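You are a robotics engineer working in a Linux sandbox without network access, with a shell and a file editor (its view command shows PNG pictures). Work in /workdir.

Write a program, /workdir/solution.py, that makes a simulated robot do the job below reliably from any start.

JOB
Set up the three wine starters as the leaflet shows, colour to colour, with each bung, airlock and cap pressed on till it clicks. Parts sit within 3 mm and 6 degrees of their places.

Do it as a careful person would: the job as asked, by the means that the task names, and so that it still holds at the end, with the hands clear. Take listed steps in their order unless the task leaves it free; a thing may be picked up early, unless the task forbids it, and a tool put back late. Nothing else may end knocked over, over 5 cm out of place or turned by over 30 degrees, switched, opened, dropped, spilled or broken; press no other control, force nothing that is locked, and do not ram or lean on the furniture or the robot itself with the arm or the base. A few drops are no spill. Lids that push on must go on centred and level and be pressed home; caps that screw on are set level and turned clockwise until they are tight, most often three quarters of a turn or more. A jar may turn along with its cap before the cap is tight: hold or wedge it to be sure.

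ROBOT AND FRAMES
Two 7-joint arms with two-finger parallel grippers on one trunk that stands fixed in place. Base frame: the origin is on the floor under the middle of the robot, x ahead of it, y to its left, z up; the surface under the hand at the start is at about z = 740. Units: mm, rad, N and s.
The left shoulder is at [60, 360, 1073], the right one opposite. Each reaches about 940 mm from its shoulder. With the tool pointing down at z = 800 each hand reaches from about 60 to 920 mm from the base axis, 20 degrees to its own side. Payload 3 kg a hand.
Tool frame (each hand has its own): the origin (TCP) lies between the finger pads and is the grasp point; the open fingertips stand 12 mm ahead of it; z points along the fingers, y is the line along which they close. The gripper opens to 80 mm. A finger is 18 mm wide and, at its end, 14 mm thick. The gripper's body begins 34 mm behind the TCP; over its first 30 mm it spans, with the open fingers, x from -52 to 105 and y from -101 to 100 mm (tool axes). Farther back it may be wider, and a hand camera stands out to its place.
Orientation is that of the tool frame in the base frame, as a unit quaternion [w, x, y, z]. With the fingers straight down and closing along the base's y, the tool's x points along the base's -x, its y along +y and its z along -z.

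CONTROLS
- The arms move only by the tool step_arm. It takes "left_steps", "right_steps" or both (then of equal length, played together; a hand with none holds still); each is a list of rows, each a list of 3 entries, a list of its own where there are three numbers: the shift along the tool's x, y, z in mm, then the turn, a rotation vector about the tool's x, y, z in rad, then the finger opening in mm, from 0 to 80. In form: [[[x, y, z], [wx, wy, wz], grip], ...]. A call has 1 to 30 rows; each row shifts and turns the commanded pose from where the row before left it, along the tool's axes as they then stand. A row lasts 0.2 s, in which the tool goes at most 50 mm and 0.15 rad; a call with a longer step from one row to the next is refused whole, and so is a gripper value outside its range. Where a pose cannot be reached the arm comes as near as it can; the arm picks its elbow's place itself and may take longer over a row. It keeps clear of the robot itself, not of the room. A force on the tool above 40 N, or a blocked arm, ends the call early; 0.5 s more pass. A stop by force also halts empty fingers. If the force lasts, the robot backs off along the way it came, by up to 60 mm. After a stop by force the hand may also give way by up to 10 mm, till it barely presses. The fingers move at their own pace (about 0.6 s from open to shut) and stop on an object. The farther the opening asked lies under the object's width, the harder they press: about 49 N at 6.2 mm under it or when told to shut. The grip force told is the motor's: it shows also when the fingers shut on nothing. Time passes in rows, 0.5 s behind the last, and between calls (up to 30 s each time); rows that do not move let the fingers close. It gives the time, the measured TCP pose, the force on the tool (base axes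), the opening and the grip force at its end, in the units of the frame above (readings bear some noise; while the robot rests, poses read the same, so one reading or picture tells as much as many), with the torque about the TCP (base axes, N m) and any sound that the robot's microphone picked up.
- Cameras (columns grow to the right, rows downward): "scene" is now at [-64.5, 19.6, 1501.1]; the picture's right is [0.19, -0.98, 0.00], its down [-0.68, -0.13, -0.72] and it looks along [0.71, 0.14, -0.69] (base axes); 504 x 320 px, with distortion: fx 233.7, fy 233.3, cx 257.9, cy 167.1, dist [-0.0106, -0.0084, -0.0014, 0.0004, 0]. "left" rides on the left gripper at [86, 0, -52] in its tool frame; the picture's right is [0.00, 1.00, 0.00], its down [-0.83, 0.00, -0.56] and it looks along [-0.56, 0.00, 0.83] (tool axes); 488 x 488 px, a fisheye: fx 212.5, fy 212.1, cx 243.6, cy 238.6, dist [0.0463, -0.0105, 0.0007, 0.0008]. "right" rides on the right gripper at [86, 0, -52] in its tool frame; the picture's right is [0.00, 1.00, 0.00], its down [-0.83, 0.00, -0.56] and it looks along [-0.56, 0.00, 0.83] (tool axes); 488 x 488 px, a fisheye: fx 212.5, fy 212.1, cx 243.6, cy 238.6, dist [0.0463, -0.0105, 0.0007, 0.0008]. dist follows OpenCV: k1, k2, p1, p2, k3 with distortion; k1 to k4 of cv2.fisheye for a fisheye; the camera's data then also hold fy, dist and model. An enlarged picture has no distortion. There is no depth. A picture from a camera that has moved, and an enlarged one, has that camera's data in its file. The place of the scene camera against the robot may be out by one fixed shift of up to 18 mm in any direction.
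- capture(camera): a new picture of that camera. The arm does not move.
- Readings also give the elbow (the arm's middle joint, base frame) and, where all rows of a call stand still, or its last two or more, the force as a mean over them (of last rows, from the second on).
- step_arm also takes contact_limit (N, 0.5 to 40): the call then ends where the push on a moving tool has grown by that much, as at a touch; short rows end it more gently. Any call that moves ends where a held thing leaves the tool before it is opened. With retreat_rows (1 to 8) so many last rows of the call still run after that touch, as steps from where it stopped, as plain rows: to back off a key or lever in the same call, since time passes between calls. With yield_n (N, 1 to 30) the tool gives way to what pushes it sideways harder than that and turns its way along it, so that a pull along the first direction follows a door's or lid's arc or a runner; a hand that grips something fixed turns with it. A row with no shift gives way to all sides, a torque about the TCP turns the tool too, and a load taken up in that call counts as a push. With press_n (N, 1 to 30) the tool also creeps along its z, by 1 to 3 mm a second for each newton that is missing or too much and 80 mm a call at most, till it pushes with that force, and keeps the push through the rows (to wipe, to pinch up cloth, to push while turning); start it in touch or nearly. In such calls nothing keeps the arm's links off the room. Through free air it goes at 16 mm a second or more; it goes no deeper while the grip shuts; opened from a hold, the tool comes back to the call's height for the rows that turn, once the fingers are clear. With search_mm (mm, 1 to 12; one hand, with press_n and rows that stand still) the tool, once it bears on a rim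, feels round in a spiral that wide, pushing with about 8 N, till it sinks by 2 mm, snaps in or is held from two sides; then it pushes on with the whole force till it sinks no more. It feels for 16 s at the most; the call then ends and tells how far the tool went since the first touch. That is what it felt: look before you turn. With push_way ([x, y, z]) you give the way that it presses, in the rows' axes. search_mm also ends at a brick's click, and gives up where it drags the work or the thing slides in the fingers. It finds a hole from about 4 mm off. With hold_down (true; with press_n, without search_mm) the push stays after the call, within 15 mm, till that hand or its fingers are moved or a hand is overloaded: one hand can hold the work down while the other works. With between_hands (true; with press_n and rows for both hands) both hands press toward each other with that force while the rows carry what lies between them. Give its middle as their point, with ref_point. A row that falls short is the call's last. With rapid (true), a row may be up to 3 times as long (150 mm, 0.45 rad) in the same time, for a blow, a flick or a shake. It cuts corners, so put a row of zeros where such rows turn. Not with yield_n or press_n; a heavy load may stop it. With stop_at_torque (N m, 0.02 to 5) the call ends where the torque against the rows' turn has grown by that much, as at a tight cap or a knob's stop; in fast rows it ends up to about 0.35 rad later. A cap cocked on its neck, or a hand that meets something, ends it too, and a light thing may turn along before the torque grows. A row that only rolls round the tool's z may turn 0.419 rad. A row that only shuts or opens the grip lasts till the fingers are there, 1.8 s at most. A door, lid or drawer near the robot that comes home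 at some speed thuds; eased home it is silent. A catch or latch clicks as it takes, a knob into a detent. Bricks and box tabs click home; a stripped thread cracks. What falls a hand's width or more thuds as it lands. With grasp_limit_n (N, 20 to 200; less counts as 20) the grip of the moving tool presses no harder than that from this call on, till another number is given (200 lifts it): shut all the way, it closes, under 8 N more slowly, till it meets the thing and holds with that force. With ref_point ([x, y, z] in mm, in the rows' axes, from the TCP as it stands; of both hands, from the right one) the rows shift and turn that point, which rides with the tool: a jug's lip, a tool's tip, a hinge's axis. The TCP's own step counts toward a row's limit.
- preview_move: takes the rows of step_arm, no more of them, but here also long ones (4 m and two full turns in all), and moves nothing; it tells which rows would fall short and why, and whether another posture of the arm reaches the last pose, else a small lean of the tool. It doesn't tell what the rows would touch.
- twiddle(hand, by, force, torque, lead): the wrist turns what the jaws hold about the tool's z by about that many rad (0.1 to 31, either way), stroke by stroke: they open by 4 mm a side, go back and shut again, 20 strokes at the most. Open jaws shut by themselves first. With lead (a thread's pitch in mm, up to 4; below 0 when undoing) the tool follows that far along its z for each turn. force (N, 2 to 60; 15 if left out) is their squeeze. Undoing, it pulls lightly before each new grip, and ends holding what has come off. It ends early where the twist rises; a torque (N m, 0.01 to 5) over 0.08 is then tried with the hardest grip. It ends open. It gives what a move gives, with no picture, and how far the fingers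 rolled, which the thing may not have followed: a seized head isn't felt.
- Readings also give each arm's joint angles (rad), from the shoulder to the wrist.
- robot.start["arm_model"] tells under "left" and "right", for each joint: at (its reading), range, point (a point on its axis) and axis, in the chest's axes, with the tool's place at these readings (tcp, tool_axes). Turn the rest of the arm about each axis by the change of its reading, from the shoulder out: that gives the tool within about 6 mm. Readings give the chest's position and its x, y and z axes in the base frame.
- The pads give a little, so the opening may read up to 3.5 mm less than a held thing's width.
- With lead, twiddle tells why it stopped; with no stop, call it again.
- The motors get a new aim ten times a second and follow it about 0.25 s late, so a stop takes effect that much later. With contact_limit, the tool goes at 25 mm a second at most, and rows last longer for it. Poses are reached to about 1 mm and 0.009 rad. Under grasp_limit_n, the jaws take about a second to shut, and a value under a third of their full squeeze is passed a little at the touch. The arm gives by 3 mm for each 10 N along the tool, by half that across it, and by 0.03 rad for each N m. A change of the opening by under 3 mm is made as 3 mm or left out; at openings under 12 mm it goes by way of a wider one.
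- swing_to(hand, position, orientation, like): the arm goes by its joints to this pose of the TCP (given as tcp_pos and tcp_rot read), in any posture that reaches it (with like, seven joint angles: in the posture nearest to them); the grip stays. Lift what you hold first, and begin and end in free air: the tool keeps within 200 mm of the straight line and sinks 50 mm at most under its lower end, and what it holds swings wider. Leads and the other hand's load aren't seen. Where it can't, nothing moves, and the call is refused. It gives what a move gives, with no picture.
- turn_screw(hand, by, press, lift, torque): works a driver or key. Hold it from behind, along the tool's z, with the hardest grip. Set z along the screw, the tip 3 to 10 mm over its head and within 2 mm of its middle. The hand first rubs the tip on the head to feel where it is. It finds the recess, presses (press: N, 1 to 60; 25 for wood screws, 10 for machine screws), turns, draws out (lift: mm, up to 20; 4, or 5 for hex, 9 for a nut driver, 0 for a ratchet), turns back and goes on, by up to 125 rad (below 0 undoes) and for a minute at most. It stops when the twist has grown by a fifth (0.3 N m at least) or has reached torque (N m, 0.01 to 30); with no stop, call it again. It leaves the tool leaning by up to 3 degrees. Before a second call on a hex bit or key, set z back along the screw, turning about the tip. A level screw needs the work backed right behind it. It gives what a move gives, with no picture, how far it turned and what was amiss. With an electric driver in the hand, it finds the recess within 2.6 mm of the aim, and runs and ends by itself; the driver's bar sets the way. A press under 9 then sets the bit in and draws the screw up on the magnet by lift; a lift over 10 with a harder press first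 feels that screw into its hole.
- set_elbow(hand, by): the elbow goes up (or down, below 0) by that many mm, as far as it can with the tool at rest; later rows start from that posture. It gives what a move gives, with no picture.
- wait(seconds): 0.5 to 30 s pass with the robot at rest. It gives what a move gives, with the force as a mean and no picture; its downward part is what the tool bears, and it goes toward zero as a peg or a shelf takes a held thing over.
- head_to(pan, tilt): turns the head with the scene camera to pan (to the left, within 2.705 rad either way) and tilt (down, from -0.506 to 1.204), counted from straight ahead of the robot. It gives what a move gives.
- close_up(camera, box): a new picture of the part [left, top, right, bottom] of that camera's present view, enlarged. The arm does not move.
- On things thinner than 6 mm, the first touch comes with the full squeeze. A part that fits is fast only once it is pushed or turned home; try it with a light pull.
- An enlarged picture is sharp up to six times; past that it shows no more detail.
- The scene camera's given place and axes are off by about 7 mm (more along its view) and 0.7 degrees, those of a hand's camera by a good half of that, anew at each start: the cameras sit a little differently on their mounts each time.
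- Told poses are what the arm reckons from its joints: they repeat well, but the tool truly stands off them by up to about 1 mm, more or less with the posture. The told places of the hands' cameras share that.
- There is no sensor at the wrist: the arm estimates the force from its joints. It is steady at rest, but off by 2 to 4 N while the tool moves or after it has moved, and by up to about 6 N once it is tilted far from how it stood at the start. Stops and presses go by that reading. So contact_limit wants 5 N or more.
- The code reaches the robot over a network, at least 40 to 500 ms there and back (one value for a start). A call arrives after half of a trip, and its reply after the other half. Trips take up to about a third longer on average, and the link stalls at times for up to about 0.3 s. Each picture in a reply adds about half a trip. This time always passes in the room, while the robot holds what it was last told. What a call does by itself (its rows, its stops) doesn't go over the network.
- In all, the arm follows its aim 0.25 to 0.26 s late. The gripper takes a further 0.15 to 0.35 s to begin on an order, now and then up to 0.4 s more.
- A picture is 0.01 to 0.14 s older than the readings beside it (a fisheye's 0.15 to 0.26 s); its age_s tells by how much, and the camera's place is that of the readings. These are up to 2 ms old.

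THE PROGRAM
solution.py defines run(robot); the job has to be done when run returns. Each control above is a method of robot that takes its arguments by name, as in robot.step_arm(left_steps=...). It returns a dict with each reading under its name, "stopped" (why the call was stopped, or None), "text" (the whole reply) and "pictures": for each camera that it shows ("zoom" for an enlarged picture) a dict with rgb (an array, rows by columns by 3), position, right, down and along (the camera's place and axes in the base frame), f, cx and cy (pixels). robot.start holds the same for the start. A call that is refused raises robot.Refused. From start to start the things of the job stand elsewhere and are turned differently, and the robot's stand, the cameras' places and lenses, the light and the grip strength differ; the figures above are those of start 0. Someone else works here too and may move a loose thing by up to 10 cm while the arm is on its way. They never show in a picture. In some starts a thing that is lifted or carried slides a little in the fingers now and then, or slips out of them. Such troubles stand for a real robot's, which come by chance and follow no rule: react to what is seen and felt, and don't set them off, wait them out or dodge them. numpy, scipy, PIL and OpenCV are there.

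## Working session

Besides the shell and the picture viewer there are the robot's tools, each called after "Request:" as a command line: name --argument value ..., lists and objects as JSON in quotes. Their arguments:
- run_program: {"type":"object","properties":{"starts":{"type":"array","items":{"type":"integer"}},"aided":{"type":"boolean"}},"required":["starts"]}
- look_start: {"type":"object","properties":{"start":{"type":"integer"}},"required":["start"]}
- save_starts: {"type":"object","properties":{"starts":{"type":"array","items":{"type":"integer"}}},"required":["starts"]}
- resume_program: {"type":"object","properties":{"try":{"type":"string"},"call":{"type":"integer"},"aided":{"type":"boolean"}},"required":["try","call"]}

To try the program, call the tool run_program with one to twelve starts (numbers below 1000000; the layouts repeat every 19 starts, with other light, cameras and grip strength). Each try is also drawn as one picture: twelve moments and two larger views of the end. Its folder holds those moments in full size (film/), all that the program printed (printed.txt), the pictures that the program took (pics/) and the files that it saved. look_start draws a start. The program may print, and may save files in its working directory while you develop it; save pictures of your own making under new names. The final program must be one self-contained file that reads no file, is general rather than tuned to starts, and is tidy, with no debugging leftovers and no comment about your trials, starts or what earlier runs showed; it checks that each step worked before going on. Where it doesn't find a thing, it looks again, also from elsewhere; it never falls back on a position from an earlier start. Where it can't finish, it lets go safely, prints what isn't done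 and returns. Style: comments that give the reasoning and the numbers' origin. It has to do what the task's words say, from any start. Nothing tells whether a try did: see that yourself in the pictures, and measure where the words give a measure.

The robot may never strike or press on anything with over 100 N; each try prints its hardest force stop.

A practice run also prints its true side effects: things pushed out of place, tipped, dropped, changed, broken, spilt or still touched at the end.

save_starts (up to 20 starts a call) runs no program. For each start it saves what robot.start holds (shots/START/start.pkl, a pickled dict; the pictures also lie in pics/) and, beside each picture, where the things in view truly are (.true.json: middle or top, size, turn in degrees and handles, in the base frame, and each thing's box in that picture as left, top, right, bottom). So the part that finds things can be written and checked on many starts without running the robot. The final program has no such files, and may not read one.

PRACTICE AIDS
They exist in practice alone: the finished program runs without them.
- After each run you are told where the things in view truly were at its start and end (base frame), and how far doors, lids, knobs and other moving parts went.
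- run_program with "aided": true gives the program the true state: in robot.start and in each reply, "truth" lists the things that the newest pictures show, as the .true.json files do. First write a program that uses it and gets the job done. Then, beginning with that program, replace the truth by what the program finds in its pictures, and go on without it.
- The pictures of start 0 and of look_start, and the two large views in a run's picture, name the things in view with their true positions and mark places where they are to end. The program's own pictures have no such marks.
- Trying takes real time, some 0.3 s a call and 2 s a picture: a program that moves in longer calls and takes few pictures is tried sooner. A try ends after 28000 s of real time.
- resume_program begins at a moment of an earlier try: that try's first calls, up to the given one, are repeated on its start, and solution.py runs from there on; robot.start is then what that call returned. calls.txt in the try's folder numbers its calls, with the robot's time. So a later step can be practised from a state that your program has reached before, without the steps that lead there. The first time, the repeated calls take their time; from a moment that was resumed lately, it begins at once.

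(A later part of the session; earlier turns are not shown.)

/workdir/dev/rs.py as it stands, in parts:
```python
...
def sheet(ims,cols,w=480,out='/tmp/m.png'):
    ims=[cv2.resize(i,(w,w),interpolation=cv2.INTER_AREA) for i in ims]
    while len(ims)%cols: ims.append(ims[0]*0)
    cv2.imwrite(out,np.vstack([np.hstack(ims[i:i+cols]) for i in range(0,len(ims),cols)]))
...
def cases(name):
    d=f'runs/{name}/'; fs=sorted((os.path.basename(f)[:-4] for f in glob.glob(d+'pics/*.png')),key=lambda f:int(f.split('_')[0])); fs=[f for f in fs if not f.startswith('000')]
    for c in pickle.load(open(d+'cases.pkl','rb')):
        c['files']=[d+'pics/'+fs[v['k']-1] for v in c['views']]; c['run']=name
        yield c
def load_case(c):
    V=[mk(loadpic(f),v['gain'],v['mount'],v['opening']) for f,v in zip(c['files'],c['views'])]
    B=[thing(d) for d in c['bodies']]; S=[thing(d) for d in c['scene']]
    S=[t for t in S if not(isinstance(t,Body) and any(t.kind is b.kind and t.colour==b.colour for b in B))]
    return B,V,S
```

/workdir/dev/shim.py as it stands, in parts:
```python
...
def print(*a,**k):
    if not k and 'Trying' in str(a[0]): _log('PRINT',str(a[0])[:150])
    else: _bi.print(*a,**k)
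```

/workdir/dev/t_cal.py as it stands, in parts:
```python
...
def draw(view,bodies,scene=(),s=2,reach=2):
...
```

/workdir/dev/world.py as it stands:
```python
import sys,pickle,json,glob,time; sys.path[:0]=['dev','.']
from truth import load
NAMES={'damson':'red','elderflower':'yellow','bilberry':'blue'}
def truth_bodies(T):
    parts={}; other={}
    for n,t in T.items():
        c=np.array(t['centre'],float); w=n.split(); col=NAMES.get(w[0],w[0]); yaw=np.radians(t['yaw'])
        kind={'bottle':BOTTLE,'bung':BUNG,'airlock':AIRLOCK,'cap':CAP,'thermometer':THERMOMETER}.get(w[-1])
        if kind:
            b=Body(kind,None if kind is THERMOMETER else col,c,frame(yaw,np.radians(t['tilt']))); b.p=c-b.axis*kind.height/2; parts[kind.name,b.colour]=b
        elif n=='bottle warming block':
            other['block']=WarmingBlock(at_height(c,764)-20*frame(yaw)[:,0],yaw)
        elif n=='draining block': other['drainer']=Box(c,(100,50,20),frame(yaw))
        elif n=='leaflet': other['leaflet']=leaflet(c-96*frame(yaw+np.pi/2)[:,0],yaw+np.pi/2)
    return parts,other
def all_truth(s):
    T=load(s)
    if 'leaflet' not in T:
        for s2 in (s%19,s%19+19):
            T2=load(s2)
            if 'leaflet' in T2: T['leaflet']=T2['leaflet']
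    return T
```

```bash
cd /workdir && cat src/b_vision.py
```

```text
# ----------------------------------------------------------------------------- pictures

TABLE_RGB = np.array([180.0, 168.0, 140.0])      # the table's wood in neutral light


def camera_pose(picture):
    axes = np.array([picture["right"], picture["down"], picture["along"]]).T
    return np.array(picture["position"], float), Rotation.from_matrix(axes).as_matrix()


class View:
    """A hand camera's picture with its geometry."""

    def __init__(self, picture, gain, mount, hand_pose, opening):
        self.told = camera_pose(picture)
        self.f = np.array([picture["f"], picture.get("fy", picture["f"])])
        self.centre = np.array([picture["cx"], picture["cy"]])
        self.lens = [*picture["dist"][::-1], 1] if picture.get("model") == "fisheye" else None
        self.rgb = cv2.GaussianBlur(picture["rgb"].astype(np.float32), (0, 0), 0.7) * np.float32(gain)
        self.shape = np.array(self.rgb.shape[1::-1])
        self.hand = [box.placed(*hand_pose) for box in (PALM, *finger_boxes(opening))]
        self.masks = {}
        self.remount(mount)

    def remount(self, mount):
        """mount: the shift and turn from the camera's told place to its true one, in its own axes."""
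        self.eye, self.R = self.told[0] + self.told[1] @ mount[:3], self.told[1] @ rot(mount[3:])

    def project(self, points):
        q = (points - self.eye) @ self.R
        if self.lens is None:
            return q[..., :2] / np.maximum(q[..., 2:], 1e-3) * self.f + self.centre
        r = np.maximum(np.hypot(q[..., 0], q[..., 1]), 1e-9)
        angle = np.arctan2(r, q[..., 2])
        return q[..., :2] * (angle * np.polyval(self.lens, angle ** 2) / r)[..., None] * self.f + self.centre

    def rays(self, pixels):
        xy = (pixels - self.centre) / self.f
        if self.lens is None:
            return unit(np.concatenate([xy, np.ones_like(xy[..., :1])], -1)) @ self.R.T
        angle = r = np.maximum(norm(xy), 1e-9)[..., None]
        for _ in range(5):
            angle = r / np.polyval(self.lens, angle ** 2)
        return np.concatenate([xy / r * np.sin(angle), np.cos(angle)], -1) @ self.R.T

    def on_plane(self, pixels, z):
        rays = self.rays(pixels)
        return self.eye + rays * ((z - self.eye[2]) / np.minimum(rays[..., 2], -1e-3))[..., None]

    def shows(self, pixels):
        """Which pixels lie in the picture, and for a fisheye within its circle."""
        inside = ((pixels > 3) & (pixels < self.shape - 4)).all(-1)
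        return inside if self.lens is None else inside & (norm(pixels - self.shape / 2) < self.shape[0] / 2 - 5)

    def pixel_size(self, point):
        """How many mm one pixel covers at that point."""
        offset = point - self.eye
        side = unit(np.cross(offset, self.R[:, 1]))
        return 1 / max(norm(self.project(point + side) - self.project(point)), 1e-3)

    def sample(self, pixels, image=None):
        """The picture, or an image of its size, at an array of rows by columns of pixel places."""
        pixels = pixels.astype(np.float32)
        return cv2.remap(self.rgb if image is None else image, pixels[..., 0], pixels[..., 1],
                         cv2.INTER_LINEAR, borderMode=cv2.BORDER_REPLICATE)

    def mask(self, colour):
        if colour not in self.masks:
            self.masks[colour] = chroma(self.rgb, colour)[1]
        return self.masks[colour]

    def cast(self, pixels, things, own=None):
        """For each pixel: the distance to the first of things or of the hand, its number, and the strip met.

        The glass of the thing called own is left out.
        """
        rays = self.rays(pixels)
        distance, which, strip = np.full(len(rays), np.inf), np.full(len(rays), -1), np.full(len(rays), -1)
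        for number, thing in enumerate([*things, *self.hand]):
            offset = thing.middle - self.eye
            near = np.flatnonzero(offset @ offset - (rays @ offset) ** 2 < thing.size ** 2)
            if len(near):
                d, s = thing.hit(self.eye, rays[near], glass=thing is not own)
                closer = d < distance[near]
                distance[near[closer]], which[near[closer]] = d[closer], number
                strip[near[closer]] = -1 if s is None else s[closer]
        return distance, which, strip

    def may_be_coloured(self, pixels, things, colour, own=None):
        """Where one of things shows that colour, or may."""
        _, which, strip = self.cast(pixels, things, own)
        out = np.zeros(len(pixels), bool)
        for number, thing in enumerate(things):
            if thing.colour == colour:
                out |= (which == number) & np.isin(thing.kind.looks[strip * (which == number)], (COLOURED, UNSURE))
        return out


def chroma(rgb, colour):
    """How much of a colour there is: in grey levels, for placing edges, and as a share from 0 to 1.

    The painted parts reach 0.7 to 0.9 of their brightest channel. The table reaches about 0.1 in
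    red and 0.25 in yellow, more in its shadows, so yellow needs the higher threshold.
    """
    r, g, b = rgb[..., 0], rgb[..., 1], rgb[..., 2]
    if colour == "red":
        level, low = r - np.maximum(g, b), 0.22
    elif colour == "blue":
        level, low = np.minimum(b - r, 1.6 * (b - g)), 0.17
    else:
        level, low = np.minimum(r, 1.25 * g) - b - 2 * np.maximum(0.65 * r - g, 0), 0.42
    return level, np.clip((level / (rgb.max(-1) + 8) - low) / 0.25, 0, 1)


def table_grid(spacing):
    x, y = np.meshgrid(np.arange(WORK_AREA[0], WORK_AREA[1], spacing),
                       np.arange(-WORK_AREA[2], WORK_AREA[2], spacing), indexing="ij")
    return np.stack([x, y, np.full(x.shape, TABLE)], -1)


def white_balance(view):
    """Channel gains that give the table, which fills most of the view below the camera, its usual tint."""
    grid = table_grid(10)
    pixels = view.project(grid)
    below = view.shows(pixels) & (norm(grid[..., :2] - view.eye[:2] - [80, 0]) < 250)
    gain = TABLE_RGB / np.median(view.sample(pixels)[below], 0)
    return gain / gain.mean()


# ----------------------------------------------------------------------------- measuring by edges

def outline(body, view, others):
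    """Points of the body at which the picture must show an edge, with the edge's normal in the picture.

    For a painted part these are the borders of its colour, with the normal pointing out of it.
    """
    kind, spacing = body.kind, max(1.5, 2 * view.pixel_size(body.middle))
    points, tangents = [], []
    for r, z in kind.rims:
        a = np.linspace(0, 2 * np.pi, max(8, int(2 * np.pi * r / spacing)), endpoint=False)
        points.append(np.c_[r * np.cos(a), r * np.sin(a), np.full(len(a), z)])
        tangents.append(np.c_[-np.sin(a), np.cos(a), np.zeros(len(a))])
    eye = body.to_own(view.eye)
    for r0, z0, r1, z1 in kind.strips[np.abs(kind.strips[:, 3] - kind.strips[:, 1]) > 2]:
        cosine = (r0 + (r1 - r0) / (z1 - z0) * (eye[2] - z0)) / max(np.hypot(*eye[:2]), 1e-6)
        count = max(1, int(abs(z1 - z0) / spacing))
        for side in (-1, 1) if abs(cosine) < 1 else ():      # the two lines along which the sight grazes the strip
            a = np.arctan2(eye[1], eye[0]) + side * np.arccos(cosine)
            start, end = (np.array([r * np.cos(a), r * np.sin(a), z]) for r, z in ((r0, z0), (r1, z1)))
            points.append(start + (np.arange(count)[:, None] + 0.5) / count * (end - start))
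            tangents.append(np.tile(unit(end - start), (count, 1)))
    points, tangents = body.to_world(np.vstack(points)), body.to_world(np.vstack(tangents)) - body.p
    pixels = view.project(points)
    along = unit(view.project(points + 0.05 * tangents) - pixels)
    normals = np.c_[-along[:, 1], along[:, 0]]
    keep = view.shows(pixels)
    points, pixels, normals = points[keep], pixels[keep], normals[keep]

    things = [body, *others]
    (d0, w0, s0), (d1, w1, s1) = (view.cast(pixels + side * 0.03 * normals, things, body) for side in (-1, 1))
    s0, s1 = np.where(w0 == 0, s0, -1), np.where(w1 == 0, s1, -1)
    if body.colour is None:
        keep = (s0 != s1) & (np.minimum(d0, d1) > norm(points - view.eye) - 3)
    else:
        in0, in1 = ((s >= 0) & (kind.looks[s] == COLOURED) for s in (s0, s1))
        normals[in1] *= -1
        keep = in0 != in1
        keep[keep] = ~view.may_be_coloured(pixels[keep] + 0.5 * normals[keep], things, body.colour, body)
    return points[keep], normals[keep]


def find_edges(view, points, normals, colour, reach):
    """Looks for each edge along its normal, reach pixels either way. Gives its pixel and whether it was there."""
    pixels, rows = view.project(points), np.arange(len(points))
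    half = int(2 * reach) + 6
    steps = np.arange(-half, half + 1) / 2
    line = pixels[:, None] + steps[None, :, None] * normals[:, None]
    sideways = (normals @ [[0, 1], [-1, 0]])[:, None]
    rgb = np.mean([view.sample(line + k * sideways) for k in (-1, 0, 1)], 0)
    steps = steps[6:-6]
    if colour is None:
        # Steel mirrors its surroundings, so any step will do, and the nearest clear one is taken.
        slope = norm(gaussian_filter1d(np.log(rgb + 20), 1.5, axis=1, order=1))[:, 6:-6]
        peak = (slope >= np.roll(slope, 1, 1)) & (slope >= np.roll(slope, -1, 1))
        score, least = peak * np.tanh(slope / 0.02) * np.exp(-(steps / reach) ** 2), 0.15
    else:
        level, share = chroma(rgb, colour)
        slope = -gaussian_filter1d(level, 1.5, axis=1, order=1)[:, 6:-6]
        drop = share[:, :-12] - share[:, 12:]
        score, least = slope * drop * (drop > 0.35), 0.5
    best = np.clip(score.argmax(1), 1, len(steps) - 2)
    a, b, c = (slope[rows, best + k] for k in (-1, 0, 1))
    offset = steps[best] + np.clip(0.25 * (a - c) / np.minimum(a - 2 * b + c, -1e-9), -0.5, 0.5)
    return pixels + offset[:, None] * normals, score[rows, best] > least


def refine(apply, sigma, bodies, views, scene, reaches):
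    """Fits the numbers x, from which apply(x) places the bodies or mounts the cameras, to the edges seen.

    sigma is how far each number is expected to stray from 0; reaches are the mm searched in each round.
    Gives the share of the expected edge points that were found in place, and the number expected.
    """
    sigma = np.asarray(sigma, float)
    x = np.zeros(len(sigma))
    for reach in reaches:
        apply(x)
        marks, expected = [], 0
        for view in views:
            for body in bodies:
                points, normals = outline(body, view, [t for t in (*bodies, *scene) if t is not body])
                if len(points):
                    mm = view.pixel_size(body.middle)
                    seen, ok = find_edges(view, points, normals, body.colour, max(reach / mm, 2))
                    marks.append((view, body, body.to_own(points[ok]), normals[ok], seen[ok], mm))
                    expected += len(points)
        if sum(len(mark[2]) for mark in marks) < 12:
            apply(np.zeros(len(sigma)))
            return 0.0, expected

        def misses(numbers):
            apply(numbers)
            return np.concatenate([((v.project(b.to_world(local)) - seen) * normals).sum(1) * mm
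                                   for v, b, local, normals, seen, mm in marks])

        # A miss counts less and less beyond a pixel, or beyond a quarter of the reach while that is wide.
        scale = np.concatenate([np.full(len(mark[2]), max(mark[5], reach / 4, 0.3)) for mark in marks])
        miss = misses(x)
        slopes = np.array([(misses(x + 0.01 * step) - miss) * 100 for step in np.diag(sigma)]).T
        change = np.zeros(len(x))
        for _ in range(6):
            weight = 1 / (1 + ((miss + slopes @ change) / scale) ** 2) / np.maximum(2 * scale, 0.8) ** 2
            change = -np.linalg.solve(slopes.T * weight @ slopes + np.eye(len(x)),
                                      slopes.T * weight @ miss + x / sigma)
        x = x + change * sigma
    return float((np.abs(misses(x)) < 2 * scale).sum() / expected), expected


def fit(bodies, views, scene, shift, turn=(0, 0, 0), axes=np.eye(3), pivot=None, reaches=(7, 4, 2, 1.2)):
    """Moves the bodies together onto their edges.

    shift and turn tell how far they may have moved along and about axes, at the pivot; 0 holds them there.
    """
    before = [body.copy() for body in bodies]
    pivot = bodies[0].middle if pivot is None else pivot
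    sigma = np.r_[shift, turn]

    def apply(x):
        move = np.zeros(6)
        move[sigma > 0] = x
        R = rot(axes @ move[3:])
        for body, old in zip(bodies, before):
            body.p, body.R = pivot + R @ (old.p - pivot) + axes @ move[:3], R @ old.R

    return refine(apply, sigma[sigma > 0], bodies, views, scene, reaches)


def fit_resting(body, views, scene, reaches=(7, 4, 2, 1.2)):
    """Fits a part that rests on something: it may have slid and, if it lies, turned and rocked a little."""
    lying = np.sin(body.lean) > 0.1
    result = fit([body], views, scene, (5, 5, 0), (0, 0.03 * lying, 0.1 * lying), frame(body.yaw),
                 body.point(body.kind.bulk), reaches)
    body.R = frame(body.yaw, body.lean)
    return result


def fit_held(body, views, scene, pivot, across):
    """Fits a part in the fingers, which may have slid down and swung about their closing line, across.

    One camera tells distance only by size, and 0.2 mm on an outline would make 1 mm of it. So the
    fit may move the part along the sight, but that share of the move is taken back.
    """
    axes, local = np.array([unit(pivot - views[0].eye), across, UP]).T, body.to_own(pivot)
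    fit([body], views, scene, (3, 2, 4), (0.01, 0.05, 0), axes, pivot, reaches=(10, 6, 3, 1.5, 1.2))
    body.p = body.p - axes[:, 0] * np.linalg.solve(axes, body.to_world(local) - pivot)[0]


def fit_block(block, views, scene, shift=8.0, calibrate=False):
    """Fits the warming block to its rings; with calibrate, also the mount of the camera that took the views."""
    p, yaw, mount = block.p, block.yaw, np.zeros(6)
    sigma = [shift, shift, shift / 150]
    if calibrate:
        # The mount is told to about 4 mm and 0.4 degrees, the arm's place in each view to under 1 mm.
        sigma += [3.0] * 3 + [0.006] * 3 + [0.05] * (3 * len(views))

    def apply(x):
        block.place(p + [x[0], x[1], 0], yaw + x[2])
        if calibrate:
            mount[:] = x[3:9]
            for view, slack in zip(views, x[9:].reshape(-1, 3)):
                view.remount(mount + np.r_[slack, 0, 0, 0])

    rings = list(block.rings.values())
    scene = [thing for thing in scene if thing not in rings and thing is not block.plate]
    share, count = refine(apply, sigma, rings, views, scene, (shift, shift, 4, 2, 1.2))
    return share, count, mount


# ----------------------------------------------------------------------------- finding painted things

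def stencil(body, view, scene):
    """How the body should show: a grid of pixels round it, 1 where coloured, and where that can be judged."""
    skin = view.project(body.skin())
    margin = 5 / view.pixel_size(body.middle) + 1
    low, high = skin.min(0) - margin, skin.max(0) + margin
    step = max(1.0, (high - low).max() / 36)
    grid = np.stack(np.meshgrid(np.arange(low[0], high[0], step), np.arange(low[1], high[1], step)), -1)
    pixels = grid.reshape(-1, 2)
    distance, strip = body.hit(view.eye, view.rays(pixels), glass=False)
    looks = np.where(np.isfinite(distance), body.kind.looks[strip], PLAIN)
    hidden = view.cast(pixels, scene)[0] < np.minimum(distance, norm(body.middle - view.eye))
    judged = view.shows(pixels) & (looks != UNSURE) & ~hidden & ~view.may_be_coloured(pixels, scene, body.colour)
    return grid, step, (looks == COLOURED).reshape(grid.shape[:2]), judged.reshape(grid.shape[:2])


def overlap(body, view, scene, slide=0.0):
    """Common over joint area of the colour expected and the colour seen, or None if too little can be judged.

    With slide, the body is first moved by up to that many mm, at its height, to where it matches best.
    """
    pixel = view.project(body.middle)
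    if not view.shows(pixel):
        return None
    grid, step, coloured, judged = stencil(body, view, scene)
    inner = np.float32(coloured & judged)
    if inner.sum() < max(8, 0.45 * coloured.sum()):
        return None
    pad = int(np.ceil(slide / view.pixel_size(body.middle) / step))
    rows, columns = (np.arange(-pad, n + pad) * step for n in grid.shape[:2])
    seen = view.sample(grid[0, 0] + np.stack(np.meshgrid(columns, rows), -1), view.mask(body.colour))
    common = cv2.matchTemplate(seen, inner, cv2.TM_CCORR)
    score = common / (inner.sum() + cv2.matchTemplate(seen, np.float32(judged), cv2.TM_CCORR) - common)
    row, column = np.unravel_index(score.argmax(), score.shape)
    if pad:
        moved = pixel + step * (np.array([column, row]) - pad)
        body.p = body.p + view.on_plane(moved, body.middle[2]) - body.middle
    return float(score[row, column])


def agreement(body, views, scene):
    """The mean overlap in the better half of the views; the others may have unknown things in the way."""
    scores = sorted((s for s in (overlap(body, view, scene) for view in views) if s is not None), reverse=True)
    return float(np.sum(scores[:(len(scores) + 1) // 2 + 1]) / max((len(scores) + 1) // 2 + 1, 1)
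                 if len(scores) > 2 else 0.85 * np.mean(scores or [0]))


def blobs(view, colour):
    """Middles of the patches of a colour, as pixels."""
    _, _, stats, middles = cv2.connectedComponentsWithStats(np.uint8(view.mask(colour) > 0.5))
    return middles[1:][(stats[1:, cv2.CC_STAT_AREA] >= 8) & view.shows(middles[1:])]


def candidates(template, views, scene):
    """Places where the template, moved at its height, fits a patch of its colour, as (agreement, body), best first."""
    found = []
    for view in views:
        for pixel in blobs(view, template.colour):
            body = template.copy()
            body.p = body.p + view.on_plane(pixel, body.middle[2]) - body.middle
            if not in_work_area(body.p) or any(norm(body.p - other.p) < 10 for _, other in found):
                continue
            overlap(body, view, scene, slide=body.size)
            if (overlap(body, view, scene, slide=8) or 0) > 0.2:
                if all(norm(body.p - other.p) > 5 for _, other in found):
                    found.append((agreement(body, views, scene), body))
    return sorted(found, key=lambda pair: -pair[0])


def find_block(views):
    """The warming block, from three rings in a row, or None."""
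    rings = [candidates(Body(RING, c, (0, 0, TABLE + RING.found_at)), views, [])[:4] for c in COLOURS]
    best = (0.0, None)
    for first, second in ((0, 2), (0, 1), (1, 2)):      # any two rings tell where the third must be
        for _, a in rings[first]:
            for _, b in rings[second]:
                step = (b.p - a.p) / (second - first)
                if abs(norm(step) - WarmingBlock.PITCH) < 12:
                    block = WarmingBlock(a.p + (1 - first) * step, np.arctan2(step[1], step[0]))
                    score = np.mean([agreement(ring, views, []) for ring in block.rings.values()])
                    best = max(best, (score, block), key=lambda pair: pair[0])
    return best[1] if best[0] > 0.25 else None


def find_airlocks(bungs, views, scene):
    """The airlocks. Their collars hardly show from afar, but each stands beside a bung, all on one side of the row."""
    along = unit(max((a.p - b.p for a in bungs for b in bungs), key=norm))
    rows = []
    for side in (-1, 1):
        holes = [at_height(bung.p + side * ROWS_APART * np.cross(UP, along), TABLE + AIRLOCK.found_at) for bung in bungs]
        scores = {(c, n): agreement(Body(AIRLOCK, c, holes[n]), views, scene) for c in COLOURS for n in range(3)}
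        for order in permutations(range(3)):
            rows.append((sum(scores[pair] for pair in zip(COLOURS, order)),
                         [Body(AIRLOCK, c, holes[n]) for c, n in zip(COLOURS, order)]))
    score, airlocks = max(rows, key=lambda row: row[0])
    return airlocks if score > 0.3 else None


# ----------------------------------------------------------------------------- finding paper and steel

CELL = 3.0      # mm, of the maps of the table


def blur(image, sigma):
    return cv2.GaussianBlur(np.float32(image), (0, 0), sigma)


def table_map(views, scene, height, feature):
    """The mean over the views of feature(rgb, clear) at a height over the table; near views count more.

    clear is 1 where nothing known is in the way.
    """
    grid, total, weight = table_grid(CELL) + height * UP, 0, 0.1
    for view in views:
        free = np.ones(view.rgb.shape[:2], np.uint8)
        for piece in (piece for thing in scene for piece in thing.pieces()):
            if ((piece - view.eye) @ view.R[:, 2] > 0).all():
                hull = cv2.convexHull(np.int32(view.project(piece) + 0.5))
                cv2.fillConvexPoly(free, hull, 0)
                cv2.polylines(free, [hull], True, 0, 5)
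        pixels = view.project(grid)
        hand = np.uint8(view.cast(pixels.reshape(-1, 2), [])[1] >= 0).reshape(grid.shape[:2])
        clear = np.float32(view.shows(pixels) * view.sample(pixels, free) * (1 - cv2.dilate(hand, np.ones((7, 7)))))
        near = clear * (300 / norm(grid - view.eye)) ** 3
        total, weight = total + near * feature(view.sample(pixels), clear), weight + near
    return np.float32(total / weight)


def tints(rgb):
    return np.log((rgb + 5) / (TABLE_RGB + 5))


def greyness(rgb):
    """0 for the table's wood, about 0.15 for white paper and less for steel, which mirrors the wood."""
    return tints(rgb) @ [-0.5, -0.5, 1]


def steeliness(rgb, clear):
    """High for a small patch that is greyer than the wood round it and has edges in all directions,
    which the table's joints and the shadows of larger things have not."""
    def mean(image, sigma):
        return blur(image * clear, sigma) / (blur(clear, sigma) + 1e-3)

    dx, dy = np.gradient(mean(tints(rgb).mean(-1), 0.8))
    xx, xy, yy = mean(dx * dx, 3), mean(dx * dy, 3), mean(dy * dy, 3)
    corner = np.sqrt(np.maximum((xx + yy) / 2 - np.hypot((xx - yy) / 2, xy), 0))
    grey = greyness(rgb)
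    return np.minimum(corner, 0.05) + 0.6 * np.clip(mean(grey, 3) - mean(grey, 12), -0.05, 0.05)


def find_leaflet(views, scene, beyond):
    """The leaflet, from its lower edge: a line as long as it is wide, with wood in front and only paper behind."""
    def weighed(image, kernel):
        return cv2.filter2D(image, -1, np.float32(kernel), borderType=cv2.BORDER_REPLICATE)

    grey = table_map(views, scene, 0, lambda rgb, _: np.clip(greyness(rgb), 0, 0.2))
    grid, best, half = table_grid(CELL), (0.0, None), LEAFLET_WIDTH / 2
    taken = np.float32(Relief(scene).height(grid, 1) > TABLE)
    back, aside = np.meshgrid(np.arange(-55, 56) * CELL, np.arange(-105, 106) * CELL, indexing="ij")
    for yaw in np.radians(np.arange(-30, 31, 1.0)):
        u, v = back * np.cos(yaw) + aside * np.sin(yaw), np.abs(aside * np.cos(yaw) - back * np.sin(yaw))
        # The step is taken over 12 mm, where it has to end with the leaflet, and over 80 mm, which shadows are not.
        kernel = np.sign(u) * ((np.abs(u) < 12) / 12 * np.where(v < half, 1, -1 * (v < half + 90))
                               + (np.abs(u) < 80) / 80 * (v < half))
        empty = (weighed(taken, (u > 20) & (v < half - 20)) < 0.5) & (grid[..., 0] > beyond)
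        step = weighed(grey, kernel) * empty * CELL ** 2 / LEAFLET_WIDTH
        if step.max() > best[0]:
            best = step.max(), leaflet(grid.reshape(-1, 3)[step.argmax()], yaw)
    return best[1] if best[0] > 0.06 else None


def find_table(views, scene):
    """Which cells of the map lie at least 45 mm inside the table's edges."""
    def not_wood(rgb, clear):
        tint = tints(rgb)
        return (np.ptp(tint, axis=-1) > 0.11) | (tint.mean(-1) < np.median(tint[clear > 0]) - 0.5)

    odd = table_map(views, scene, 0, not_wood)
    wood = cv2.morphologyEx(np.uint8(blur(odd, 2) < 0.45), cv2.MORPH_CLOSE, np.ones((25, 25)))
    _, labels, stats, _ = cv2.connectedComponentsWithStats(cv2.erode(wood, np.ones((31, 31)), borderValue=0))
    return labels == 1 + stats[1:, cv2.CC_STAT_AREA].argmax()


def likeliest_spot(part, views, scene, ground, table, tried):
    """The spot on the table, away from those tried, that looks most like the part and is not explained otherwise."""
    grid = table_grid(CELL)
    if part.colour is None:
        score = blur(table_map(views, scene, 16, steeliness), 2)
    else:      # the blocks hide nothing that lies on them
        scene = [thing for thing in scene if thing.colour == part.colour or thing.middle[2] > TABLE + 50]
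        heights = ground.height(grid, 1)[..., None] - TABLE + (40 if part.kind is BOTTLE else 15)
        score = blur(table_map(views, scene, heights, lambda rgb, _: chroma(rgb, part.colour)[1]), 6)
    for spot in tried:
        score[norm(grid[..., :2] - spot[:2]) < 22] = 0
    return grid.reshape(-1, 3)[(score * table).argmax()]


def edge_field(view, body):
    """Which way the edges of a picture run, as the cosine and sine of twice the angle, fading where they are faint.

    Glossy paint pales over its last half millimetre, where it mirrors, so finer detail is blurred away.
    """
    if body.colour is None:
        image, faint = np.log(view.rgb + 20), 0.015
    else:
        image, faint = np.maximum(chroma(view.rgb, body.colour)[0] / (view.rgb.max(-1) + 8), 0)[..., None], 0.02
    sigma = max(1.0, 0.5 / view.pixel_size(body.middle))
    dy, dx = np.gradient(sigma * blur(image, sigma).reshape(image.shape), axis=(0, 1))
    xx, xy, yy = (dx * dx).sum(-1), (dx * dy).sum(-1), (dy * dy).sum(-1)
    return np.float32(np.stack([xx - yy, 2 * xy], -1) / (xx + yy + faint ** 2)[..., None])


def edge_match(body, views, fields, scene, shifts):
    """For each shift of the body: how well the edges seen run along its outline, from 0 (by chance) to 1."""
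    total, count = np.zeros(len(shifts)), 40      # an outline that is mostly hidden should not score
    for view, field in zip(views, fields):
        points, normals = outline(body, view, scene)
        if len(points):
            points, (x, y) = points[::len(points) // 120 + 1], normals[::len(points) // 120 + 1].T
            moves = view.project(body.middle + shifts) - view.project(body.middle)
            seen = view.sample(view.project(points) + moves[:, None], field)
            total, count = total + seen[..., 0] @ (x * x - y * y) + seen[..., 1] @ (2 * x * y), count + len(points)
    return total / count


def presence(body, views, scene):
    """How well the body's outline shows where it should: 0.35 to 0.7 if it is there, up to 0.15 if not."""
    return edge_match(body, views, [edge_field(view, body) for view in views], scene, np.zeros((1, 3)))[0]


def is_gone(body, views, scene):
    """Whether the body does not show although the greater part of its outline is in plain sight."""
    seen, whole = (sum(len(outline(body, view, things)[0]) for view in views) for things in (scene, []))
    return seen > 0.6 * whole and presence(body, views, scene) < 0.18


def recognise(part, spot, views, scene, ground):
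    """The part within its own size of a spot, as it waits or resting on the table or a block, or None."""
    def shifts(reach):
        steps = np.arange(-reach, reach + 1, 2.0)
        return np.array([(x, y, 0) for x in steps for y in steps])

    kind, guesses, rounds = part.kind, [], (shifts(part.size + 10), shifts(6))
    fields = [blur(edge_field(view, Body(kind, part.colour, spot)), 1.0 / view.pixel_size(spot)) for view in views]
    for level in np.unique(ground.height(spot + rounds[0], 1)):
        poses = [(lean, level + kind.rest_height(lean)) for lean in kind.leans]
        if kind.found_at and level > TABLE + kind.found_at:      # in a hole of the draining block
            poses.append((0.0, TABLE + kind.found_at))
        for lean, z in poses:
            for yaw in np.radians(np.arange(0, 360, 10)) if np.sin(lean) > 0.1 else [0.0]:
                body = Body(kind, part.colour, at_height(spot, z), frame(yaw, lean))
                body.p[:2] -= kind.bulk * body.axis[:2]
                for moves in rounds:
                    borne = ground.height(body.point(kind.bulk) + moves, 1) == level
                    scores = edge_match(body, views, fields, scene, moves) * borne
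                    body.p += moves[scores.argmax()]
                guesses.append((scores.max(), body))
    best = [body for _, body in sorted(guesses, key=lambda pair: -pair[0])[:8]]
    for body in best:
        fit_resting(body, views, scene, reaches=(3, 2, 1.2, 1.2))
    # A label's edges look the same either way round; where the colour lies tells the two apart.
    body = max(best, key=lambda b: presence(b, views, scene) + (agreement(b, views, scene) if b.colour else 0))
    return body if presence(body, views, scene) > 0.25 else None
```

```bash
cd /workdir && head -60 runs/022_start4/log.txt | cut -c1-220; cat dev/rs.py; ls runs/022_start4 runs/022_start4/film | head -40
```

```text
  16   26.5     fit_block 0.96 1837 moved [4.8 6.8 0. ]
  26   46.6     fit_block 0.96 1587 moved [ 2.3 -0.2  0. ]
  26   46.6 survey cpu 11 block [522.6 228.1 764. ] 89.0 [[5.149, -2.919, 4.272, -0.01, 0.004, 0.0], [-0.614, -2.066, 0.287, 0.002, 0.006, -0.011]]
  26   46.6    red bung [ 474.7 -160.9  779.5] lean 0.0 err [-1.3  1.1  0.5] tilt 0 age 0
  26   46.6    yellow bung [484.  -57.7 779.5] lean 0.0 err [-1.   1.3  0.5] tilt 0 age 0
  26   46.6    blue bung [ 479.6 -109.1  779.5] lean 0.0 err [-1.4  0.9  0.5] tilt 0 age 0
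  26   46.6    red cap [708.4 584.9 748. ] lean 0.0 err [-2.6  0.9  0. ] tilt 0 age 0
  26   46.6    yellow cap [635.5 429.9 748. ] lean 0.0 err [-1.5  0.9  0. ] tilt 0 age 0
  26   46.6    blue cap [367.7 498.2 748. ] lean 0.0 err [-2.3  1.2  0. ] tilt 0 age 0
  26   46.6    red bottle [687.4 177.5 800. ] lean 0.0 err [-2.6  1.5  0. ] tilt 0 age 0
  26   46.6    yellow bottle [569.3 641.9 800. ] lean 0.0 err [-1.7 -0.1  0. ] tilt 0 age 0
  26   46.6    blue bottle [496.9 513.7 800. ] lean 0.0 err [-1.1 -0.3  0. ] tilt 0 age 0
  26   46.6    red airlock [ 534.4 -114.1  799. ] lean 0.0 err [-1.6  0.9  0. ] tilt 0 age 0
  26   46.6    yellow airlock [ 529.4 -165.9  799. ] lean 0.0 err [-2.6  1.1  0. ] tilt 0 age 0
  26   46.6    blue airlock [538.8 -62.7 799. ] lean 0.0 err [-2.2  0.3  0. ] tilt 0 age 0
  26   46.6    thermometer [695.  55. 764.] lean 180.0 err [12.  5.  6.] tilt 92 age 0
  28   64.8    swing right from [1.562, 0.548, -0.857, 1.459, 0.415, 1.319, 1.276] to [0.906, 0.407, 0.005, 1.466, -0.007, 1.269, 1.51]
  36   78.9     is_there thermometer 0.46 
  36   78.9 located thermometer [680.7  49.5 759.6] lean 93.4 err [-2.3 -0.5  1.6] tilt 92 age 0 cpu 2
  36   78.9 plan red bottle  0.21 right slant -15 h 114.9 w 32 spins [ 30. 210.] to [521. 143. 764.] 0.0 cpu 0.6
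  40   88.0     fit red bottle [  0.67 127.  ] moved [2.9 0.1 0. ] 0.0
  40   88.0     is_there red bottle 0.44 
  44   93.1     fit red bottle [  0.73 128.  ] moved [-0.3 -0.2  0. ] 0.0
  44   93.1     is_there red bottle 0.48 
  45   95.4 taken [689.9 177.4 800. ] lean 0.0 err [0.9 0.4 0. ] tilt 0 age 0 w 32.9
  48   99.9    [step_arm lim=None] stop=None heard=thud F=[3.1, 0.9, -0.5] z=965.2 w=41.8
  49  101.2 DROPPED red bottle {'name': 'damson starter bottle', 'centre': [783.0, 181.0, 768.0], 'size': [56.0, 56.0, 120.0], 'yaw': -87.0, 'tilt': 90, 'foot_top_z': [730.0, 805.0], 'n': 49}
  49  101.2 PRINT Trying again: dropped.
  58  115.3     is_there red bottle 0.48 
  58  115.3 located red bottle [780.3 179.2 768.2] lean 90.6 err [-2.7 -1.8  0.2] tilt 90 age 0 cpu 2
  58  115.3 plan red bottle  inf cpu 2.2
  58  115.3 plan yellow bottle  0.3 left slant 0 h 113.0 w 32 spins [0. 0.] to [523. 228. 764.] 0.0 cpu 0.5
  64  131.0     fit yellow bottle [  0.56 123.  ] moved [0.4 0.5 0. ] 0.0
  64  131.0     is_there yellow bottle 0.48 
  68  136.1     fit yellow bottle [  0.59 123.  ] moved [ 0.4 -0.3  0. ] 0.0
  68  136.1     is_there yellow bottle 0.48 
  69  138.5 taken [570.1 642.4 800. ] lean 0.0 err [-0.9 -0.6  0. ] tilt 0 age 0 w 32.9
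  72  143.1    [step_arm lim=None] stop=None heard=thud F=[0.4, 2.3, -0.3] z=963.6 w=41.8
  73  144.5 DROPPED yellow bottle {'name': 'elderflower starter bottle', 'centre': [683.0, 649.0, 768.0], 'size': [56.0, 56.0, 120.0], 'yaw': 91.0, 'tilt': 90, 'foot_top_z': [730.0, 805.0], 'n': 73}
  73  144.5 PRINT Trying again: dropped.
  77  155.1    swing left from [0.347, -0.372, -0.777, 2.304, -0.279, 1.126, 1.644] to [-0.487, -0.26, -0.009, 2.311, 0.002, 1.093, 1.419]
  84  164.8     is_there yellow bottle 0.52 WRONG
  84  164.8 located yellow bottle [641.6 646.9 768.3] lean 90.4 err [-41.4  -2.1   0.3] tilt 90 age 0 cpu 2
  84  164.8 plan yellow bottle  4.16 left slant 120 h 114.8 w 32 spins [180. 180.] to [710. 340. 768.] 1.57 cpu 2.0
  88  174.5     fit yellow bottle [ 0.67 45.  ] moved [0.2 1.3 0. ] 0.5
  88  174.5     is_there yellow bottle 0.4 WRONG
  90  179.1    [step_arm lim=6.0] stop=the force on the tool changed by as much as  heard=None F=[-0.4, 2.4, 1.2] z=781.7 w=42.2
  91  180.5    [step_arm lim=6.0] stop=the force on the tool changed by as much as  heard=None F=[1.2, 1.6, 1.6] z=781.2 w=42.2
  91  180.5 take TROUBLE the fingers met something on their way to the yellow bottle
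  91  180.5 PRINT Trying again: the fingers met something on their way to the yellow bottle.
  99  195.1     is_there yellow bottle 0.53 
  99  195.1 located yellow bottle [680.4 648.2 768.7] lean 89.1 err [-2.6 -0.8  0.7] tilt 90 age 0 cpu 2
  99  195.1 plan yellow bottle  3.35 left slant -90 h 110.0 w 32 spins [0. 0.] to [710. 340. 768.] 1.57 cpu 2.2
 103  204.6     fit yellow bottle [  0.81 126.  ] moved [ 1.6  0.1 -0.3] 1.1
 103  204.6     is_there yellow bottle 0.42 
 107  209.7     fit yellow bottle [  0.58 118.  ] moved [-3.1  0.5 -1.5] 5.0
 107  209.7     is_there yellow bottle 0.46 
 108  211.7 taken [678.9 648.1 766.8] lean 95.2 err [-4.1  0.1 -1.2] tilt 90 age 0 w 32.6
 112  218.5     fit yellow bottle [  0.82 122.  ] moved [-0.3  4.3 -0.6] 5.6
 112  218.5     is_there yellow bottle 0.16 WRONG
import sys,os; sys.path[:0]=['dev','.']
exec(open('dev/t_cal.py').read().split("if __name__")[0]); exec(''.join(open(f'src/{n}.py').read() for n in('c_plan','d_arm','e_job'))+open('dev/world.py').read())
np.set_printoptions(linewidth=200,precision=2,suppress=True)
KINDS={k.name:k for k in (*STACK,THERMOMETER)}
class Run:
    def __init__(s,name):
        s.d=f'runs/{name}/'; s.S=pickle.load(open(s.d+'states.pkl','rb'))
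        s.files=sorted(os.path.basename(f)[:-4] for f in glob.glob(s.d+'pics/*.png'))
    def state(s,i):
        st=s.S[i]; j=Job.__new__(Job)
        j.parts={(KINDS[k],c):Body(KINDS[k],c,*v) for (k,c),v in st['parts'].items()}
        j.home=[j.parts[KINDS[k],c] for k,c in st['home']]; j.lost=[j.parts[KINDS[k],c] for k,c in st['lost']]
        j.block=WarmingBlock(*st['block']); j.drainer,j.leaflet=[Box(*b) for b in st['boxes']]
        sh=table_grid(CELL).shape[:2]; j.table=np.unpackbits(st['table'])[:sh[0]*sh[1]].reshape(sh)>0
        return j
    def view(s,f,opening=44,side=None):
        i=s.files.index(f)
        if side is None:
            side=next(x.split('_')[1] for x in s.files[i::-1] if x.split('_')[1] in('left','right'))
        a=s.S[0]['arms'][side=='right']
        return mk(loadpic(s.d+'pics/'+f),a['gain'],a['mount'],opening)
    def zooms(s): return [f for f in s.files if 'zoom' in f]
def sheet(ims,cols,w=480,out='/tmp/m.png'):
    ims=[cv2.resize(i,(w,w),interpolation=cv2.INTER_AREA) for i in ims]
    while len(ims)%cols: ims.append(ims[0]*0)
    cv2.imwrite(out,np.vstack([np.hstack(ims[i:i+cols]) for i in range(0,len(ims),cols)]))
ALLK={k.name:k for k in (*STACK,THERMOMETER,RING,POCKET)}
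def thing(d):
    if len(d)==3: return Box(*d)
    b=Body(ALLK[d[0]],d[1],d[2],d[3]); b.stretch=d[4].copy(); return b
def cases(name):
    d=f'runs/{name}/'; fs=sorted((os.path.basename(f)[:-4] for f in glob.glob(d+'pics/*.png')),key=lambda f:int(f.split('_')[0])); fs=[f for f in fs if not f.startswith('000')]
    for c in pickle.load(open(d+'cases.pkl','rb')):
        c['files']=[d+'pics/'+fs[v['k']-1] for v in c['views']]; c['run']=name
        yield c
def load_case(c):
    V=[mk(loadpic(f),v['gain'],v['mount'],v['opening']) for f,v in zip(c['files'],c['views'])]
    B=[thing(d) for d in c['bodies']]; S=[thing(d) for d in c['scene']]
    S=[t for t in S if not(isinstance(t,Body) and any(t.kind is b.kind and t.colour==b.colour for b in B))]
    return B,V,S
runs/022_start4:
calls.txt
cases.pkl
film
film.png
log.txt
pics
printed.txt
solution.py
states.pkl

runs/022_start4/film:
00_0s.png
01_30s.png
02_78s.png
03_107s.png
04_140s.png
05_187s.png
06_259s.png
07_322s.png
08_401s.png
09_506s.png
10_667s.png
11_789s.png
```

```bash
cd /workdir && sed -n 60,100p runs/022_start4/log.txt | cut -c1-200; cat > /tmp/v1.py <<'E'
exec(open('dev/rs.py').read())
cs=[c for c in cases('022_start4') if c['what']=='is' and c['bodies'][0][0]=='bottle' and c['n'] in (235,267,272,107,112,103)]
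ims=[]
for c in cs:
    B,V,S=load_case(c); print(c['n'],c['files'],B[0].middle,c['truth']['centre'])
    ims.append(draw(V[0],B,S,1,0))
sheet(ims,3,480)
E
grep -n "def draw" -A14 dev/*.py | head -30; python3 /tmp/v1.py
```

```text
 112  218.5     is_there yellow bottle 0.16 WRONG
 112  218.5 aim TROUBLE the yellow bottle does not show in the fingers
 112  218.5 put TROUBLE the yellow bottle does not show in the fingers
 112  218.5 PRINT Trying again: the yellow bottle does not show in the fingers.
 116  230.8    [step_arm lim=6.0] stop=the force on the tool changed by as much as  heard=None F=[-1.1, 2.2, -0.5] z=767.9 w=32.6
 116  230.8 lowered True [678.9 647.9 766.7] lean 95.3 err [-4.1 -0.1 -1.3] tilt 90 age 0 over 0.0
 117  231.9 plan yellow bottle  4.86 left slant -95 h 111.0 w 32 spins [0. 0.] to [710. 340. 768.] 1.57 cpu 2.1
 121  237.7     fit yellow bottle [  0.72 127.  ] moved [ 0.9 -0.1  0.3] 1.1
 121  237.7     is_there yellow bottle 0.43 
 125  242.8     fit yellow bottle [  0.47 116.  ] moved [-1.7  0.  -0.1] 0.3
 125  242.8     is_there yellow bottle 0.36 
 126  245.2 taken [678.2 648.3 767. ] lean 94.4 err [-4.8  0.3 -1. ] tilt 90 age 0 w 32.9
 130  251.9     fit yellow bottle [  0.59 114.  ] moved [-0.   4.2 -0.9] 4.3
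 130  251.9     is_there yellow bottle 0.19 WRONG
 133  254.0     fit yellow bottle [  0.59 114.  ] moved [ 0.2  4.1 -2. ] 0.3
 133  254.0     is_there yellow bottle 0.16 WRONG
 133  254.0 aim TROUBLE the yellow bottle does not show in the fingers
 133  254.0 put TROUBLE the yellow bottle does not show in the fingers
 133  254.0 PRINT Trying again: the yellow bottle does not show in the fingers.
 137  266.2    [step_arm lim=6.0] stop=the force on the tool changed by as much as  heard=None F=[0.4, 0.3, -0.3] z=761.1 w=32.6
 137  266.2 lowered True [678.8 647.7 769.8] lean 94.3 err [-4.2  0.7  0.8] tilt 94 age 0 over 2.7
 138  267.4 plan yellow bottle  6.36 left slant -90 h 110.0 w 32 spins [0. 0.] to [710. 340. 768.] 1.57 cpu 2.3
 142  273.5     fit yellow bottle [  0.77 125.  ] moved [-0.3 -1.5  0.3] 1.2
 142  273.5     is_there yellow bottle 0.41 
 146  278.5     fit yellow bottle [  0.6 117. ] moved [-1.7 -0.1 -0.7] 2.3
 146  278.5     is_there yellow bottle 0.46 
 147  280.8 taken [676.2 647.7 766.7] lean 95.6 err [-3.8 -0.3 -1.3] tilt 90 age 0 w 32.6
 151  287.6     fit yellow bottle [  0.82 120.  ] moved [-0.3  3.7 -0.3] 5.9
 151  287.6     is_there yellow bottle 0.19 WRONG
 154  289.7     fit yellow bottle [  0.85 121.  ] moved [ 0.1  3.4 -1.9] 0.4
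 154  289.7     is_there yellow bottle 0.16 WRONG
 154  289.7 aim TROUBLE the yellow bottle does not show in the fingers
 154  289.7 put TROUBLE the yellow bottle does not show in the fingers
 154  289.7 PRINT Trying again: the yellow bottle does not show in the fingers.
 158  301.9    [step_arm lim=6.0] stop=the force on the tool changed by as much as  heard=None F=[-1.3, 1.9, 0.7] z=761.7 w=32.6
 158  301.9 lowered True [675.9 648.5 770.2] lean 95.7 err [-3.1  0.5  1.2] tilt 96 age 0 over 3.6
 159  303.4 plan yellow bottle  7.86 left slant -95 h 111.0 w 32 spins [0. 0.] to [710. 340. 768.] 1.57 cpu 2.4
 163  310.2     fit yellow bottle [  0.71 130.  ] moved [-4.5  0.4  0.2] 0.9
 163  310.2     is_there yellow bottle 0.4 
 167  315.3     fit yellow bottle [  0.48 115.  ] moved [-2.   0.4 -0.1] 0.3
 167  315.3     is_there yellow bottle 0.34 
dev/t_cal.py:9:def draw(view,bodies,scene=(),s=2,reach=2):
dev/t_cal.py-10-    im=cv2.resize(np.clip(view.rgb[:,:,::-1],0,255).astype(np.uint8),None,fx=s,fy=s,interpolation=cv2.INTER_CUBIC)
dev/t_cal.py-11-    for b in bodies:
dev/t_cal.py-12-        P,N=outline(b,view,[t for t in (*bodies,*scene) if t is not b])
dev/t_cal.py-13-        if not len(P): continue
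dev/t_cal.py-14-        q,ok=find_edges(view,P,N,b.colour,reach)
dev/t_cal.py-15-        for i,u in enumerate(view.project(P)):
dev/t_cal.py-16-            cv2.circle(im,(int((u[0]+.5)*s*4-2),int((u[1]+.5)*s*4-2)),4,(0,255,0) if ok[i] else (255,0,255),-1,shift=2)
dev/t_cal.py-17-    return im
dev/t_cal.py-18-if __name__=='__main__':
dev/t_cal.py-19-    d='runs/006_start0/pics/'
dev/t_cal.py-20-    g=white_balance(mk(loadpic(d+'000_left'))); print(g)
dev/t_cal.py-21-    t=time.time(); blk=find_block([mk(loadpic(d+'000_left'),g),mk(loadpic(d+'000_right'),white_balance(mk(loadpic(d+'000_right'))))]); print(blk.p,np.degrees(blk.yaw),time.time()-t)
dev/t_cal.py-22-    for name,fs in (('zoom',['%03d_zoom'%i for i in (14,17,21,24)]),('zoom3',['%03d_zoom'%i for i in (14,17,21)]),('zoom6',['%03d_zoom'%i for i in (14,17,21,24,28,29)]),('fish',['%03d_left'%i for i in (13,16,20,23)]),('fish3',['%03d_left'%i for i in (0,13,16,20)])):
dev/t_cal.py-23-        b=WarmingBlock(blk.p,blk.yaw); V=[mk(loadpic(d+f),g) for f in fs]; t=time.time()
--
dev/vis0.py:84:def draw(view,P,ok=None,im=None,s=2):
dev/vis0.py-85-    if im is None: im=cv2.resize(np.clip(view.rgb[:,:,::-1],0,255).astype(np.uint8),None,fx=s,fy=s,interpolation=cv2.INTER_CUBIC)
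dev/vis0.py-86-    for i,q in enumerate(view.project(P)):
dev/vis0.py-87-        cv2.circle(im,(int((q[0]+.5)*s*4),int((q[1]+.5)*s*4)),4,(0,255,0) if ok is None or ok[i] else (255,0,255),-1,shift=2)
dev/vis0.py-88-    return im
103 ['runs/022_start4/pics/125_zoom'] [682.   648.26 768.34] [683.0, 649.0, 768.0]Traceback (most recent call last):
  File "/tmp/v1.py", line 6, in <module>
    ims.append(draw(V[0],B,S,1,0))
               ~~~~^^^^^^^^^^^^^^
  File "<string>", line 14, in draw
  File "<string>", line 527, in find_edges
  File "<string>", line 527, in <genexpr>
IndexError: index -2 is out of bounds for axis 1 with size 1
```

```bash
cd /workdir && sed -i 's/draw(V\[0\],B,S,1,0)/draw(V[0],B,S,1,4)/' /tmp/v1.py && python3 /tmp/v1.py
```

```text
103 ['runs/022_start4/pics/125_zoom'] [682.   648.26 768.34] [683.0, 649.0, 768.0]
107 ['runs/022_start4/pics/129_zoom'] [678.94 648.74 766.82] [683.0, 649.0, 768.0]
112 ['runs/022_start4/pics/135_zoom'] [708.47 399.3  802.64] [710.0, 402.0, 802.0]
235 ['runs/022_start4/pics/270_zoom'] [423.21 432.9  768.39] [429.0, 435.0, 767.0]
267 ['runs/022_start4/pics/304_zoom'] [428.64 436.51 767.16] [429.0, 435.0, 767.0]
272 ['runs/022_start4/pics/310_zoom'] [428.64 436.51 767.16] [429.0, 436.0, 767.0]
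```

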